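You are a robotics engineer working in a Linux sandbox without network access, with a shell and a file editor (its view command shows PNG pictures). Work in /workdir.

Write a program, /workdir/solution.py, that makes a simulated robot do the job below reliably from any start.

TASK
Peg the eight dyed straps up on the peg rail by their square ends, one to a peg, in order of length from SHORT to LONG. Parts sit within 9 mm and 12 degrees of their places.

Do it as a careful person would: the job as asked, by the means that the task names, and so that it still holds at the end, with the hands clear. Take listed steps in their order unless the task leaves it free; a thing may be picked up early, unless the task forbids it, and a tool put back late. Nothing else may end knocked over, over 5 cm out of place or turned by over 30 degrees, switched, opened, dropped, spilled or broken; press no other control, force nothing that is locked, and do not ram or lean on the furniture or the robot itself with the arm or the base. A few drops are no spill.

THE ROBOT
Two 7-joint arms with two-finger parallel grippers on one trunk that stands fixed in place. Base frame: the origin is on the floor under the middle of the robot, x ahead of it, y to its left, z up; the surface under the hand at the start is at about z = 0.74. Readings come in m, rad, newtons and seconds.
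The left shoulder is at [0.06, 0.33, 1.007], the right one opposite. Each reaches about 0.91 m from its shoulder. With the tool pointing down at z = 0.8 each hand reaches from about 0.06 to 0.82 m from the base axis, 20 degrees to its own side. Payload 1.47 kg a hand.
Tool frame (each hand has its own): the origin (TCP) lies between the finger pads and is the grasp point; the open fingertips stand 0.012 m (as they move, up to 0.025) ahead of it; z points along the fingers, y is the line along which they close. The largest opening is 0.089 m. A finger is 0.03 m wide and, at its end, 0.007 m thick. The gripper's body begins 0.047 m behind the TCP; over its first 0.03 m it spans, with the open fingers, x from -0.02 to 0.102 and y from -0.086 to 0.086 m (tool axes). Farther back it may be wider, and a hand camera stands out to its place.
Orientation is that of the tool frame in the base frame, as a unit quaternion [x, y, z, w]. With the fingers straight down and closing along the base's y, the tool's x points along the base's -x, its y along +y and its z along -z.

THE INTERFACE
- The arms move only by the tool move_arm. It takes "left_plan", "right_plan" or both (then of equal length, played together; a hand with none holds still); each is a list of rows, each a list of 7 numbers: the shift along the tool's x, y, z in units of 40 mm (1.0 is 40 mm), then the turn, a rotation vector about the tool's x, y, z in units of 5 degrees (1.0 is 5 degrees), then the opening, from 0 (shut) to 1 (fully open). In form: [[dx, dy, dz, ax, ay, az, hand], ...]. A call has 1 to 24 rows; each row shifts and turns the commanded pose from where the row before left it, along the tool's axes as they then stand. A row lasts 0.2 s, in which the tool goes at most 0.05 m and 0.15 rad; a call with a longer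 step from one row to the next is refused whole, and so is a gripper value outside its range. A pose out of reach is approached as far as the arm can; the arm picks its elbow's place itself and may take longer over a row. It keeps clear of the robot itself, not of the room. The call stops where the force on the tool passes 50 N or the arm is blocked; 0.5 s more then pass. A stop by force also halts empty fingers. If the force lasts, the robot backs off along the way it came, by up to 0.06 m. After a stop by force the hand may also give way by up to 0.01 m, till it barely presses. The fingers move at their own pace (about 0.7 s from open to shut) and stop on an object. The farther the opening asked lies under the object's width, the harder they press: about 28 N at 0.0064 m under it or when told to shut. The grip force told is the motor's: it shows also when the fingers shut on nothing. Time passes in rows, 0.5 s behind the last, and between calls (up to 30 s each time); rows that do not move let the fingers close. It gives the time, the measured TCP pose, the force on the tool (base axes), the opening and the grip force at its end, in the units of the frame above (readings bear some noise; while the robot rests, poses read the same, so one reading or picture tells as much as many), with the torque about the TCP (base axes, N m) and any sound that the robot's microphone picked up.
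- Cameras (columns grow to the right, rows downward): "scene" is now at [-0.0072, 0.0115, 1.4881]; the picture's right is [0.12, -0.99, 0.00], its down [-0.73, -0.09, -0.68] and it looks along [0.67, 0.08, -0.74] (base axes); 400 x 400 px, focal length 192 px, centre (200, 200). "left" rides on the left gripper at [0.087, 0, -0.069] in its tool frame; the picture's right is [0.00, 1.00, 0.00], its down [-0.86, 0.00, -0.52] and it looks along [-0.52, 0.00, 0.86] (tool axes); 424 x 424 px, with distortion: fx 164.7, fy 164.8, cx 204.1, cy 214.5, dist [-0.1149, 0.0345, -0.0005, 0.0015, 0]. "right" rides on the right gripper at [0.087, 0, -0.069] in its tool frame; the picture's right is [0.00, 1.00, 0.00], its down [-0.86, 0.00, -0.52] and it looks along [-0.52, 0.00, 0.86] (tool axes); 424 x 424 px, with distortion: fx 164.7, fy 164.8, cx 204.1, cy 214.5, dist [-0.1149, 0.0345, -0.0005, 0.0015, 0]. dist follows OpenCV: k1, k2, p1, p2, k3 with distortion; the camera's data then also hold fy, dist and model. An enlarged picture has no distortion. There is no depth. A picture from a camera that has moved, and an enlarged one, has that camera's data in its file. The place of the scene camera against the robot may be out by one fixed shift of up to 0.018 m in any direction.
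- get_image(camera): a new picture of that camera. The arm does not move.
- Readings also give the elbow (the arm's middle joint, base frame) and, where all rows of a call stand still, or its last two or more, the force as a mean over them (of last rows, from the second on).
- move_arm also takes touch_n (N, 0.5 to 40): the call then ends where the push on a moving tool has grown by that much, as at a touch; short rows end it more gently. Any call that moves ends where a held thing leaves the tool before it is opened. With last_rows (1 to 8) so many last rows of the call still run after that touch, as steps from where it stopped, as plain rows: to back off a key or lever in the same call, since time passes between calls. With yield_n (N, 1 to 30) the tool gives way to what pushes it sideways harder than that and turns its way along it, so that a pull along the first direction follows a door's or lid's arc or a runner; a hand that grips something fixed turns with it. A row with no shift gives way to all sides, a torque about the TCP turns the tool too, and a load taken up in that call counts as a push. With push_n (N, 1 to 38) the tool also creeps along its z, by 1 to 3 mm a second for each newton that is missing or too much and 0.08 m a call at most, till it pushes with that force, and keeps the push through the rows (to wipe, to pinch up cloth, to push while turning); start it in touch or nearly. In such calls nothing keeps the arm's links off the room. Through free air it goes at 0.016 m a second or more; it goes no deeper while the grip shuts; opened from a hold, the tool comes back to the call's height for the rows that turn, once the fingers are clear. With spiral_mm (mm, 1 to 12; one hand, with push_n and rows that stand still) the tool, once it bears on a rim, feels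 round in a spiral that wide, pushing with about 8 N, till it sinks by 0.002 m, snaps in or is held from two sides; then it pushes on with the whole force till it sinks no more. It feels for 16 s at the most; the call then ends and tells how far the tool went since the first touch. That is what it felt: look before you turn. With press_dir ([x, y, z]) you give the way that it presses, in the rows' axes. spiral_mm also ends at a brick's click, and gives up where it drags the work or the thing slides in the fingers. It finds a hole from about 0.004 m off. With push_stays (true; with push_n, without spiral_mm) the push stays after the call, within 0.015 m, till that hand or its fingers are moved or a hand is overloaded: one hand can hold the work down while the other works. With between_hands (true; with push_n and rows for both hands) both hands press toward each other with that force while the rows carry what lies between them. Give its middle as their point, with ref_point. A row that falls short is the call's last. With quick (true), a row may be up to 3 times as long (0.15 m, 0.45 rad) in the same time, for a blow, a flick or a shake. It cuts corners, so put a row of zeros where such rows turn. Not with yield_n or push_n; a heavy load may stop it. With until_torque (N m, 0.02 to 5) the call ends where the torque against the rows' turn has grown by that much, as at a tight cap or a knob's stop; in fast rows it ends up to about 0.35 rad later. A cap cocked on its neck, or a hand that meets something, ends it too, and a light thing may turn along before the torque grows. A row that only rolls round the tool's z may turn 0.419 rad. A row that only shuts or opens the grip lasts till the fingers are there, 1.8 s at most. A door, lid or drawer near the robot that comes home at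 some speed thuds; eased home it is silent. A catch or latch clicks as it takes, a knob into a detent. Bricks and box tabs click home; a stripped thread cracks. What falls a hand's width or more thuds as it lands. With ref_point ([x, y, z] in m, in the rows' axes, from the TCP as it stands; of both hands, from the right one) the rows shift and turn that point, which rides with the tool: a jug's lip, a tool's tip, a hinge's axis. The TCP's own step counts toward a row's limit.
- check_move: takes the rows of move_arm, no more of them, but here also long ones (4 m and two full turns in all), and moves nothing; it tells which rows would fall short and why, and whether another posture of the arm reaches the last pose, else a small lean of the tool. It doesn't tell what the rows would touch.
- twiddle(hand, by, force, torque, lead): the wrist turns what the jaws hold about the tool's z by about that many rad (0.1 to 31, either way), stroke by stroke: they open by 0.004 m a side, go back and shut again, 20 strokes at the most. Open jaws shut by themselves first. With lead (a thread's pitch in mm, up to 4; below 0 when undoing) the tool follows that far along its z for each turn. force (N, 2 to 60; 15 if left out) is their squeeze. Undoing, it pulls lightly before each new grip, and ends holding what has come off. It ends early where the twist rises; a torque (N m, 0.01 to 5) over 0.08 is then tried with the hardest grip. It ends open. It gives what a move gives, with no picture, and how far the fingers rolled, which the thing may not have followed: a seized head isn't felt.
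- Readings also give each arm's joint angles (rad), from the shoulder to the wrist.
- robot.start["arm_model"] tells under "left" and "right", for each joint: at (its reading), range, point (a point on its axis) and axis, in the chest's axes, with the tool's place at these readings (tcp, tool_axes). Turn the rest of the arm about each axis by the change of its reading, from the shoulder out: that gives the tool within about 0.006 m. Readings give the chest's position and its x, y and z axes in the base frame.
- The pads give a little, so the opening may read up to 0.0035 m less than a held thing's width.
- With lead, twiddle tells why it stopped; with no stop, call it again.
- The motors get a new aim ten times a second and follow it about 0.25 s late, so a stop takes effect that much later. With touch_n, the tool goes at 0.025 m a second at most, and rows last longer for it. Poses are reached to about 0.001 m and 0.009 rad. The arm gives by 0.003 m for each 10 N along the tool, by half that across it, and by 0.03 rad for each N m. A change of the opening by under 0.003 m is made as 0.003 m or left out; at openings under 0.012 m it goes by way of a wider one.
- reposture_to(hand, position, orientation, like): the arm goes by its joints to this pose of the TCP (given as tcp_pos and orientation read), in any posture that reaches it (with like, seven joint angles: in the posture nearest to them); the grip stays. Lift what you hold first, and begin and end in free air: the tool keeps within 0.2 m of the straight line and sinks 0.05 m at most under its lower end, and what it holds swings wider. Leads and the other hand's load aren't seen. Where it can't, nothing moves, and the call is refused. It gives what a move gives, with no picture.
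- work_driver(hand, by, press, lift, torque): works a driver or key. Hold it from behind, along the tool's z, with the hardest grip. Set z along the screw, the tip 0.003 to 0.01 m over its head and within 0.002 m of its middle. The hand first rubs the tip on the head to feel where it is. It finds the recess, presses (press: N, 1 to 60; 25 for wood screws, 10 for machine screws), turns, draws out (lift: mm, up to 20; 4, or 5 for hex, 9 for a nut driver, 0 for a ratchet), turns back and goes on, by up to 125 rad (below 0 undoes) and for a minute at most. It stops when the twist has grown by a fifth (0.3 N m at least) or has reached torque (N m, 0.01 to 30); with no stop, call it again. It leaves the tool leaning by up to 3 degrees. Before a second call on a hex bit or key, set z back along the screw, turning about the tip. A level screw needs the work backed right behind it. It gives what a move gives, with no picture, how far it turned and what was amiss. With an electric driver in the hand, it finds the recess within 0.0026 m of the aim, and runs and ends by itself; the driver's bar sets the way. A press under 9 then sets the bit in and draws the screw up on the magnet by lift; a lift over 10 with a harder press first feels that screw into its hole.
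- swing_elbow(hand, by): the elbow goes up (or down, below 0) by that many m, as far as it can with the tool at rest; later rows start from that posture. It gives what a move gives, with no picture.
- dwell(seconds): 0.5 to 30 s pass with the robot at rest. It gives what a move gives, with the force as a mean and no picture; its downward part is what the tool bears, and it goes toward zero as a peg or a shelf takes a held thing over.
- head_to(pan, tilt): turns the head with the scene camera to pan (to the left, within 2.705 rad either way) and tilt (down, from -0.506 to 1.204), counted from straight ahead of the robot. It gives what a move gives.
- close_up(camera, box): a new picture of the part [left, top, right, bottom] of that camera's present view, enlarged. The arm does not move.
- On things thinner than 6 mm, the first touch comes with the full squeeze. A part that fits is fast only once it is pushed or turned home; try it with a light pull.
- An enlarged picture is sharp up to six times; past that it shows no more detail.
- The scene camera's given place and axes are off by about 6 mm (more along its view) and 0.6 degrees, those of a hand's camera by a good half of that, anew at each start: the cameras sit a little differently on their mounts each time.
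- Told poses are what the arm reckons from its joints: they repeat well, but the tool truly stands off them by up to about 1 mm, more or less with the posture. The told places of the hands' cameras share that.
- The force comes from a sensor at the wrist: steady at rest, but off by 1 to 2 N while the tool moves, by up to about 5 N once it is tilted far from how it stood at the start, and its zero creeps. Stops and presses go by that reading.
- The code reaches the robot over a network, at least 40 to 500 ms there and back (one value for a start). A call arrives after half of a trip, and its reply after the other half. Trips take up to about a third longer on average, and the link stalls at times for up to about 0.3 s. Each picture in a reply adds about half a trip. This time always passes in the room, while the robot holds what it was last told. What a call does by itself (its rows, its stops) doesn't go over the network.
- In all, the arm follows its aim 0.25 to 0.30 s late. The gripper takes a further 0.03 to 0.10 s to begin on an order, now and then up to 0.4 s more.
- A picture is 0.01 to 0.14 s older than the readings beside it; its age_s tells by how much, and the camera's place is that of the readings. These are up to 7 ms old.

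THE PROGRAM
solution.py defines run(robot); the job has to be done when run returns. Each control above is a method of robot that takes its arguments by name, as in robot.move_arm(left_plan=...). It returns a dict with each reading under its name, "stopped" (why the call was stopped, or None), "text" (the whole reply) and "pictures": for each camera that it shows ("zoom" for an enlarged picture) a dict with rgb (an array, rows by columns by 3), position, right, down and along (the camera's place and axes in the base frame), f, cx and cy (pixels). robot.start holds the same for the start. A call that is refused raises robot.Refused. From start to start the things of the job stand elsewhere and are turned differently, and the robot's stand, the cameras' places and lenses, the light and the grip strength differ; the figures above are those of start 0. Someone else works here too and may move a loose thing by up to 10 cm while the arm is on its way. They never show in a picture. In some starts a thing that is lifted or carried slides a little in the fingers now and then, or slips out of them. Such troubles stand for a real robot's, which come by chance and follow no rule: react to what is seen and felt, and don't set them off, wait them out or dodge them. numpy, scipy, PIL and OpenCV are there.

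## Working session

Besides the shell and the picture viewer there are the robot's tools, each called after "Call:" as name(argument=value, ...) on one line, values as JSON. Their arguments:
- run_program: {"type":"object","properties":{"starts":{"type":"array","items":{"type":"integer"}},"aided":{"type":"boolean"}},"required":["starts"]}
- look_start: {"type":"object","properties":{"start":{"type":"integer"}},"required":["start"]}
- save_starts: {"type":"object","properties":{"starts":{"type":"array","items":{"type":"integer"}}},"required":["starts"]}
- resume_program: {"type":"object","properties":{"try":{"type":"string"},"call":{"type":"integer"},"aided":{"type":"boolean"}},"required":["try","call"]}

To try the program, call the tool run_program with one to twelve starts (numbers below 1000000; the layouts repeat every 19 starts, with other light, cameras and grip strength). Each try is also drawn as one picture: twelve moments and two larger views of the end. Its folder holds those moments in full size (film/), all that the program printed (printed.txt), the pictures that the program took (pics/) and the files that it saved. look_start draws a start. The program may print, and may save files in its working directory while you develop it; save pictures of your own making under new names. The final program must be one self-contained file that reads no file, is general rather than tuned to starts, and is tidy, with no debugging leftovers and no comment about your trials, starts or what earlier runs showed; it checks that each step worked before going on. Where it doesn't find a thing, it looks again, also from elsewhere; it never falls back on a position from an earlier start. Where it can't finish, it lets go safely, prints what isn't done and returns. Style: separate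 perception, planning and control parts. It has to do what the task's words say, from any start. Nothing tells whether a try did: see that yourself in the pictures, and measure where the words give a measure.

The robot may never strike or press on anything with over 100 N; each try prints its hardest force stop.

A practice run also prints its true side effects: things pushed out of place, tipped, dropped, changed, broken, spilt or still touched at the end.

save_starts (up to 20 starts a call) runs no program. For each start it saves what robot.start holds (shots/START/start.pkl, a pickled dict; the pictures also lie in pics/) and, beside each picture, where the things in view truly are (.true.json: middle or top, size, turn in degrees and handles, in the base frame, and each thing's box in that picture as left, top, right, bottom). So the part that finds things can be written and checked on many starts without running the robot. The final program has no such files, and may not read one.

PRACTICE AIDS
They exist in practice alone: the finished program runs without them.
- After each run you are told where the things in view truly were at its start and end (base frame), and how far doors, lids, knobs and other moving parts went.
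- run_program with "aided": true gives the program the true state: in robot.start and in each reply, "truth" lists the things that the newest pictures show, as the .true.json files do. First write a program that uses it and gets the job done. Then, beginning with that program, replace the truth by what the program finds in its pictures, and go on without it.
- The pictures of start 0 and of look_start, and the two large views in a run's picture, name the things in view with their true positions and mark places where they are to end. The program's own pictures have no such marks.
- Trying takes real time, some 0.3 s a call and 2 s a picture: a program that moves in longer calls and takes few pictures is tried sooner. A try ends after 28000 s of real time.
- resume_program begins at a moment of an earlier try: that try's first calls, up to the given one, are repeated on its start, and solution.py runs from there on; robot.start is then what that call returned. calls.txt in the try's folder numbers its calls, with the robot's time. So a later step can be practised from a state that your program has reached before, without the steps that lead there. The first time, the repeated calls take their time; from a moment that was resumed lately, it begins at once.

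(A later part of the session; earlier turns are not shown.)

View /workdir/runs/048_start383697/film.png

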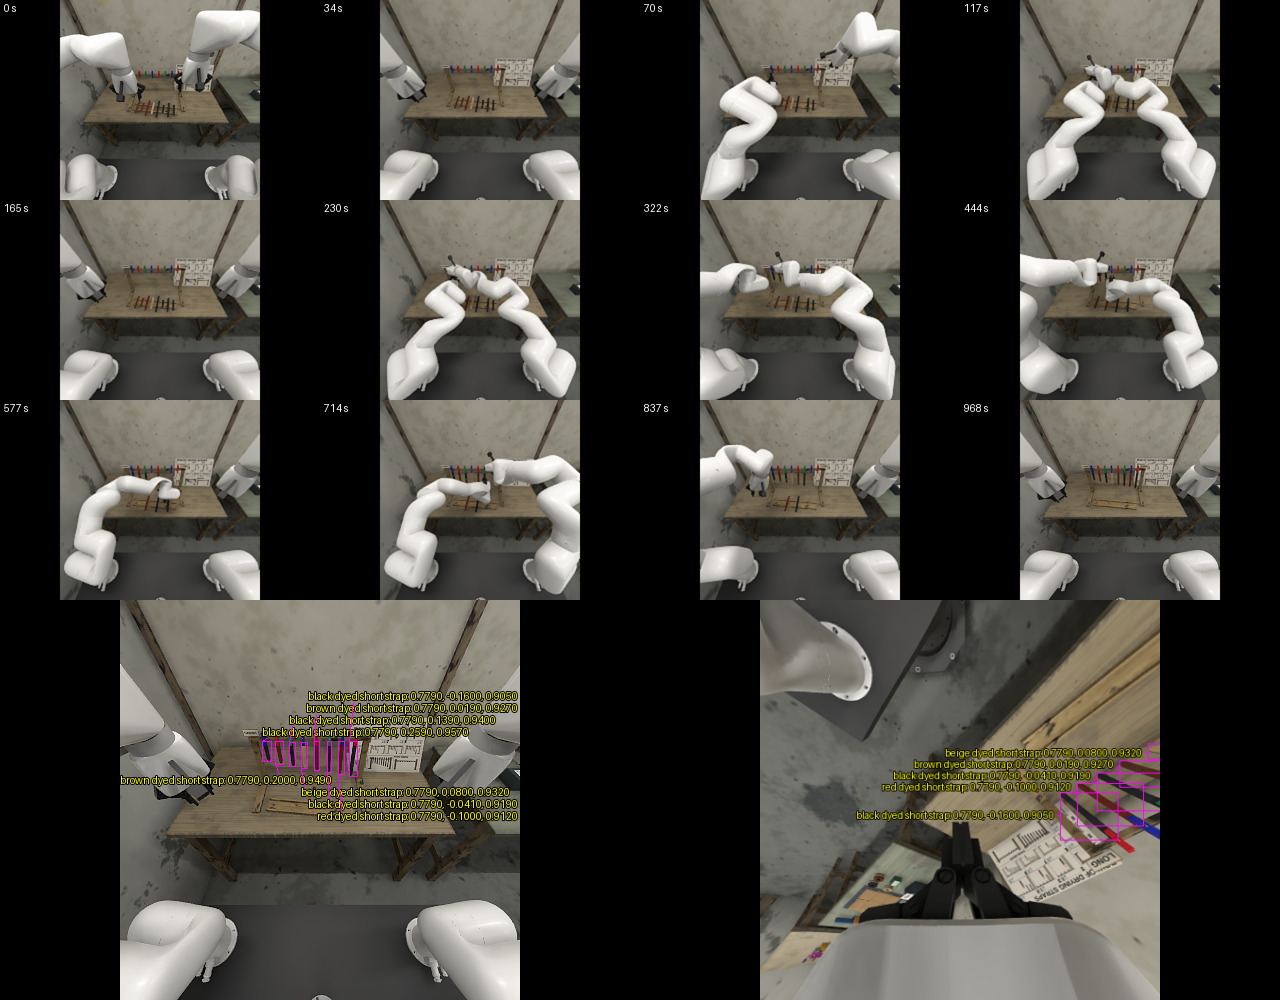

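View /workdir/runs/048_start248250/film.png

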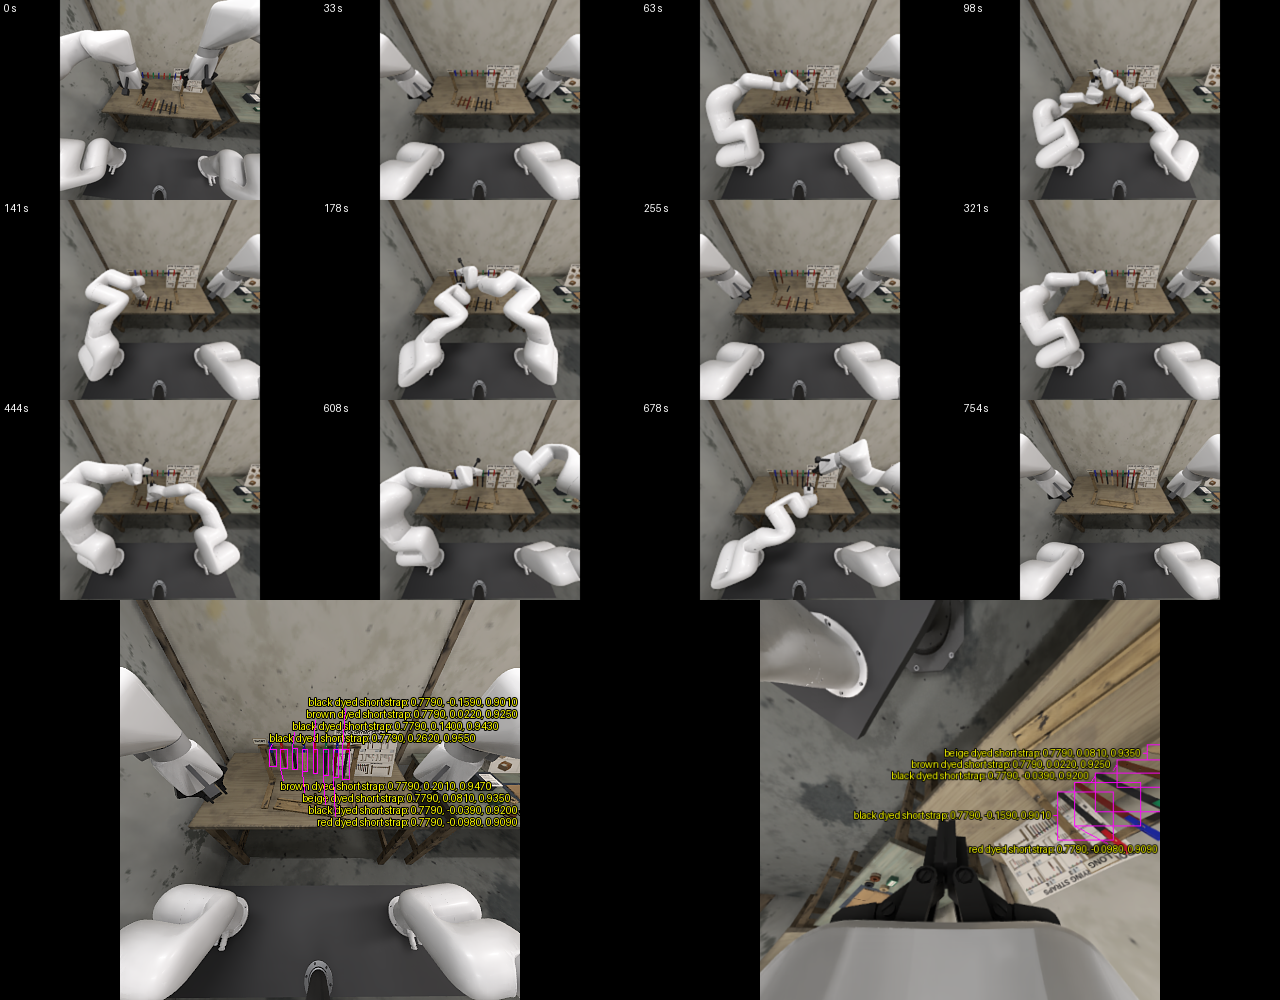

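View /workdir/runs/048_start749300/film.png

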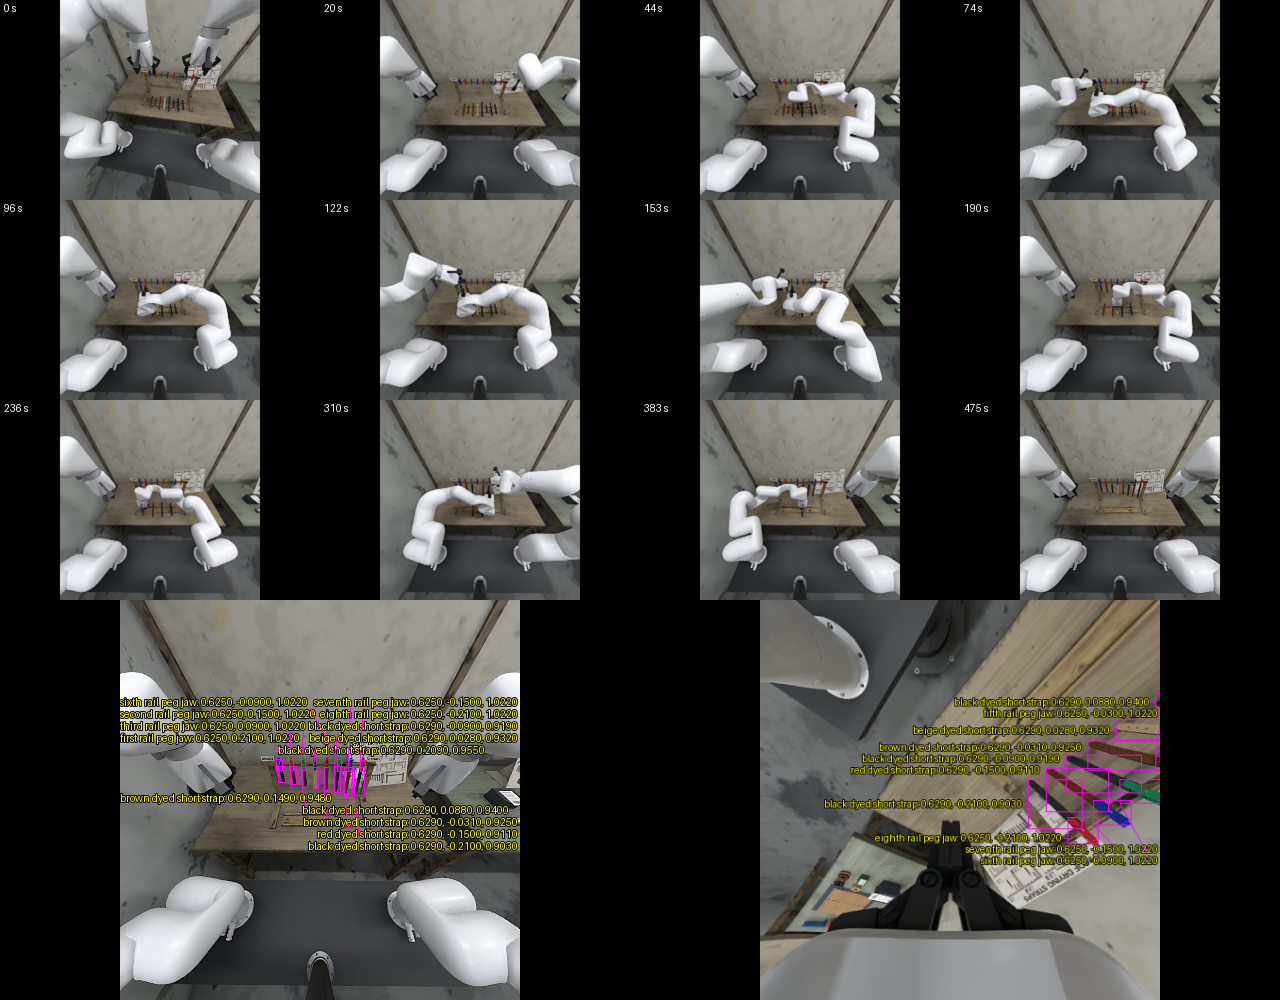

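```bash
cd /workdir && md5sum solution.py dev/bak/v6/final_solution.txt; grep -n -i "open(\|pickle\|truth\|imwrite\|\.save\|debug\|trial run\|start [0-9]" solution.py; ls runs/048_start383697 runs/048_start383697/film; head -5 runs/048_start383697/calls.txt; grep -i -c "thud" runs/048_*/calls.txt
```

```text
d78a32db718a0ac20215f105c815fb65  solution.py
d78a32db718a0ac20215f105c815fb65  dev/bak/v6/final_solution.txt
runs/048_start383697:
calls.txt
film
film.png
pics
printed.txt
solution.py

runs/048_start383697/film:
00_0s.png
01_34s.png
02_70s.png
03_117s.png
04_165s.png
05_230s.png
06_322s.png
07_444s.png
08_577s.png
09_714s.png
10_837s.png
11_968s.png
1 1.4 s move_arm
2 3.0 s move_arm
3 4.8 s reposture_to
4 6.5 s reposture_to
5 8.2 s reposture_to
runs/048_start100210/calls.txt:0
runs/048_start147345/calls.txt:0
runs/048_start171993/calls.txt:0
runs/048_start248250/calls.txt:0
runs/048_start302534/calls.txt:0
runs/048_start336972/calls.txt:0
runs/048_start383697/calls.txt:0
runs/048_start386124/calls.txt:0
runs/048_start637382/calls.txt:0
runs/048_start749300/calls.txt:0
runs/048_start800221/calls.txt:0
runs/048_start936447/calls.txt:0
```

```bash
cd /workdir && python3 - <<'E'
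import glob
from PIL import Image, ImageDraw
ims=[]
for d in sorted(glob.glob('runs/048_start*')):
    f=sorted(glob.glob(d+'/pics/*zoom*.png'))[-1]
    im=Image.open(f).convert('RGB'); w,h=im.size
    im=im.crop((0,int(h*.2),w,int(h*.8))).resize((520,312))
    ImageDraw.Draw(im).text((4,4),d[14:],fill=(255,255,0)); ims.append(im)
M=Image.new('RGB',(1560,1248))
for k,im in enumerate(ims): M.paste(im,(k%3*520,k//3*312))
M.save('/tmp/ends048.png')
E
```

```text
(no output)
```

View /tmp/ends048.png

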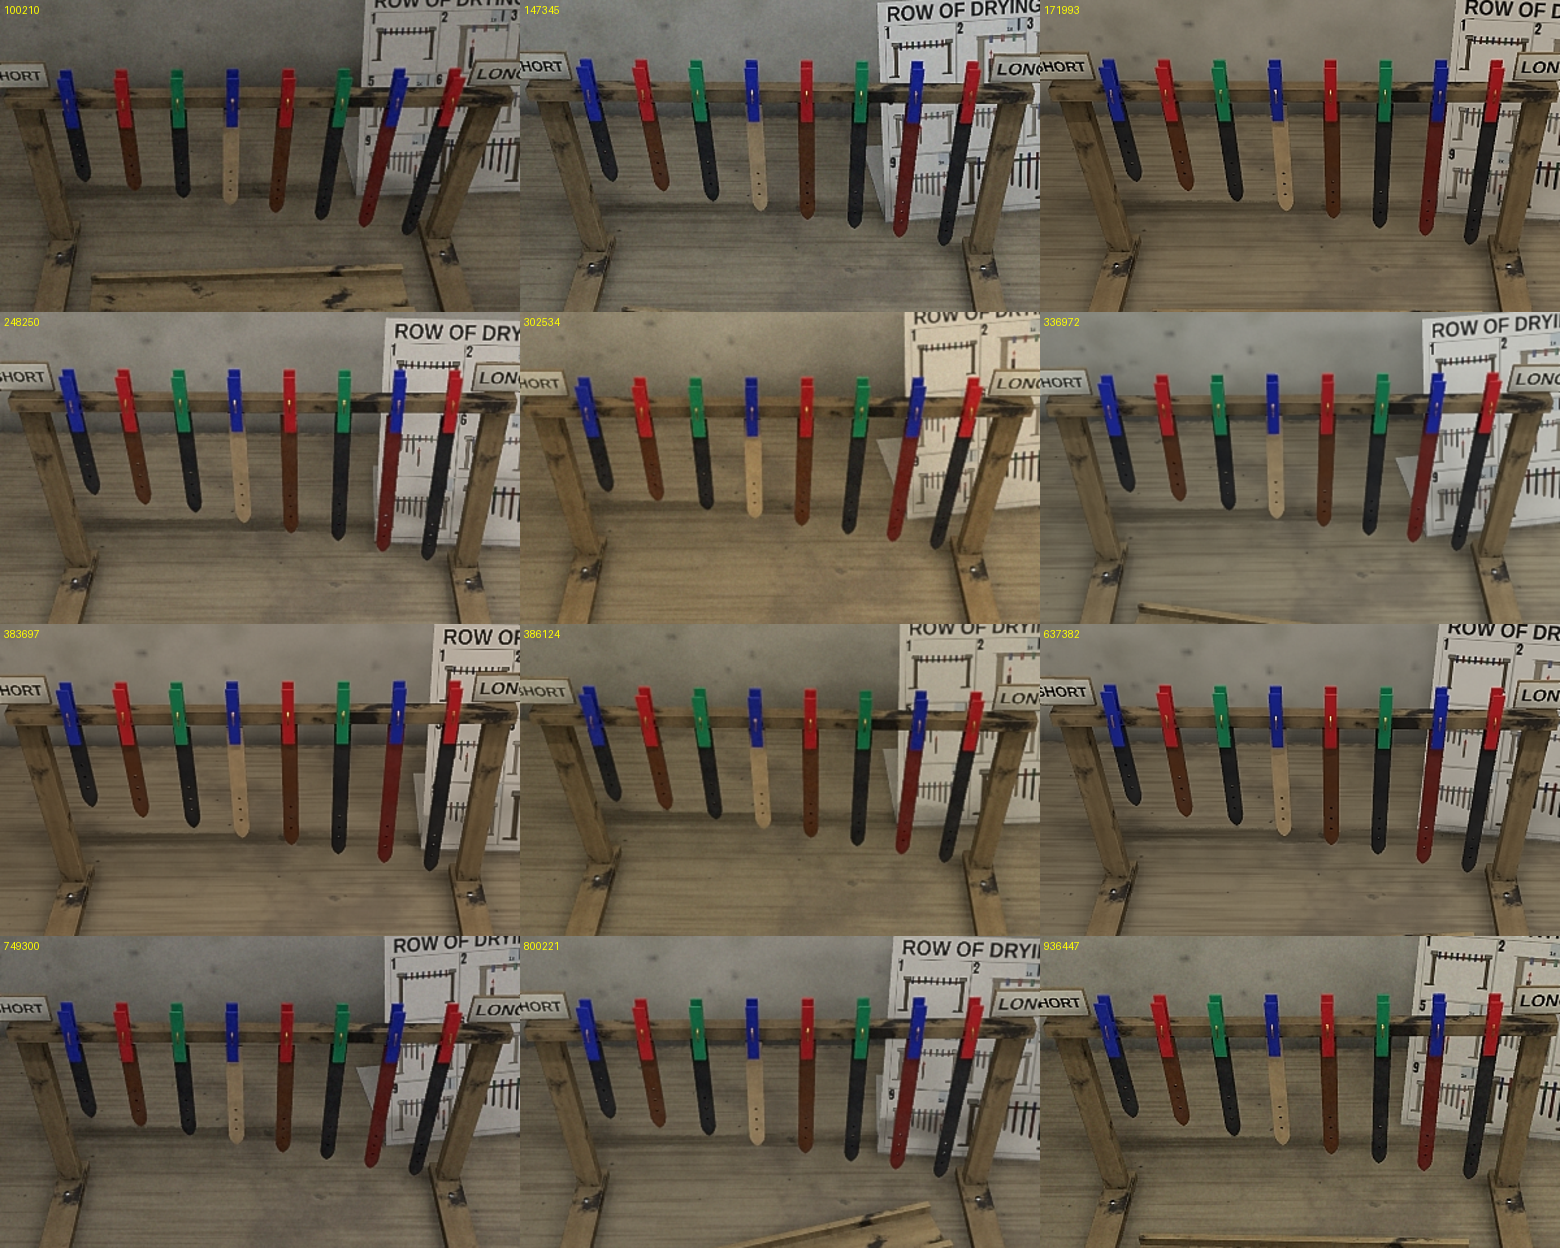

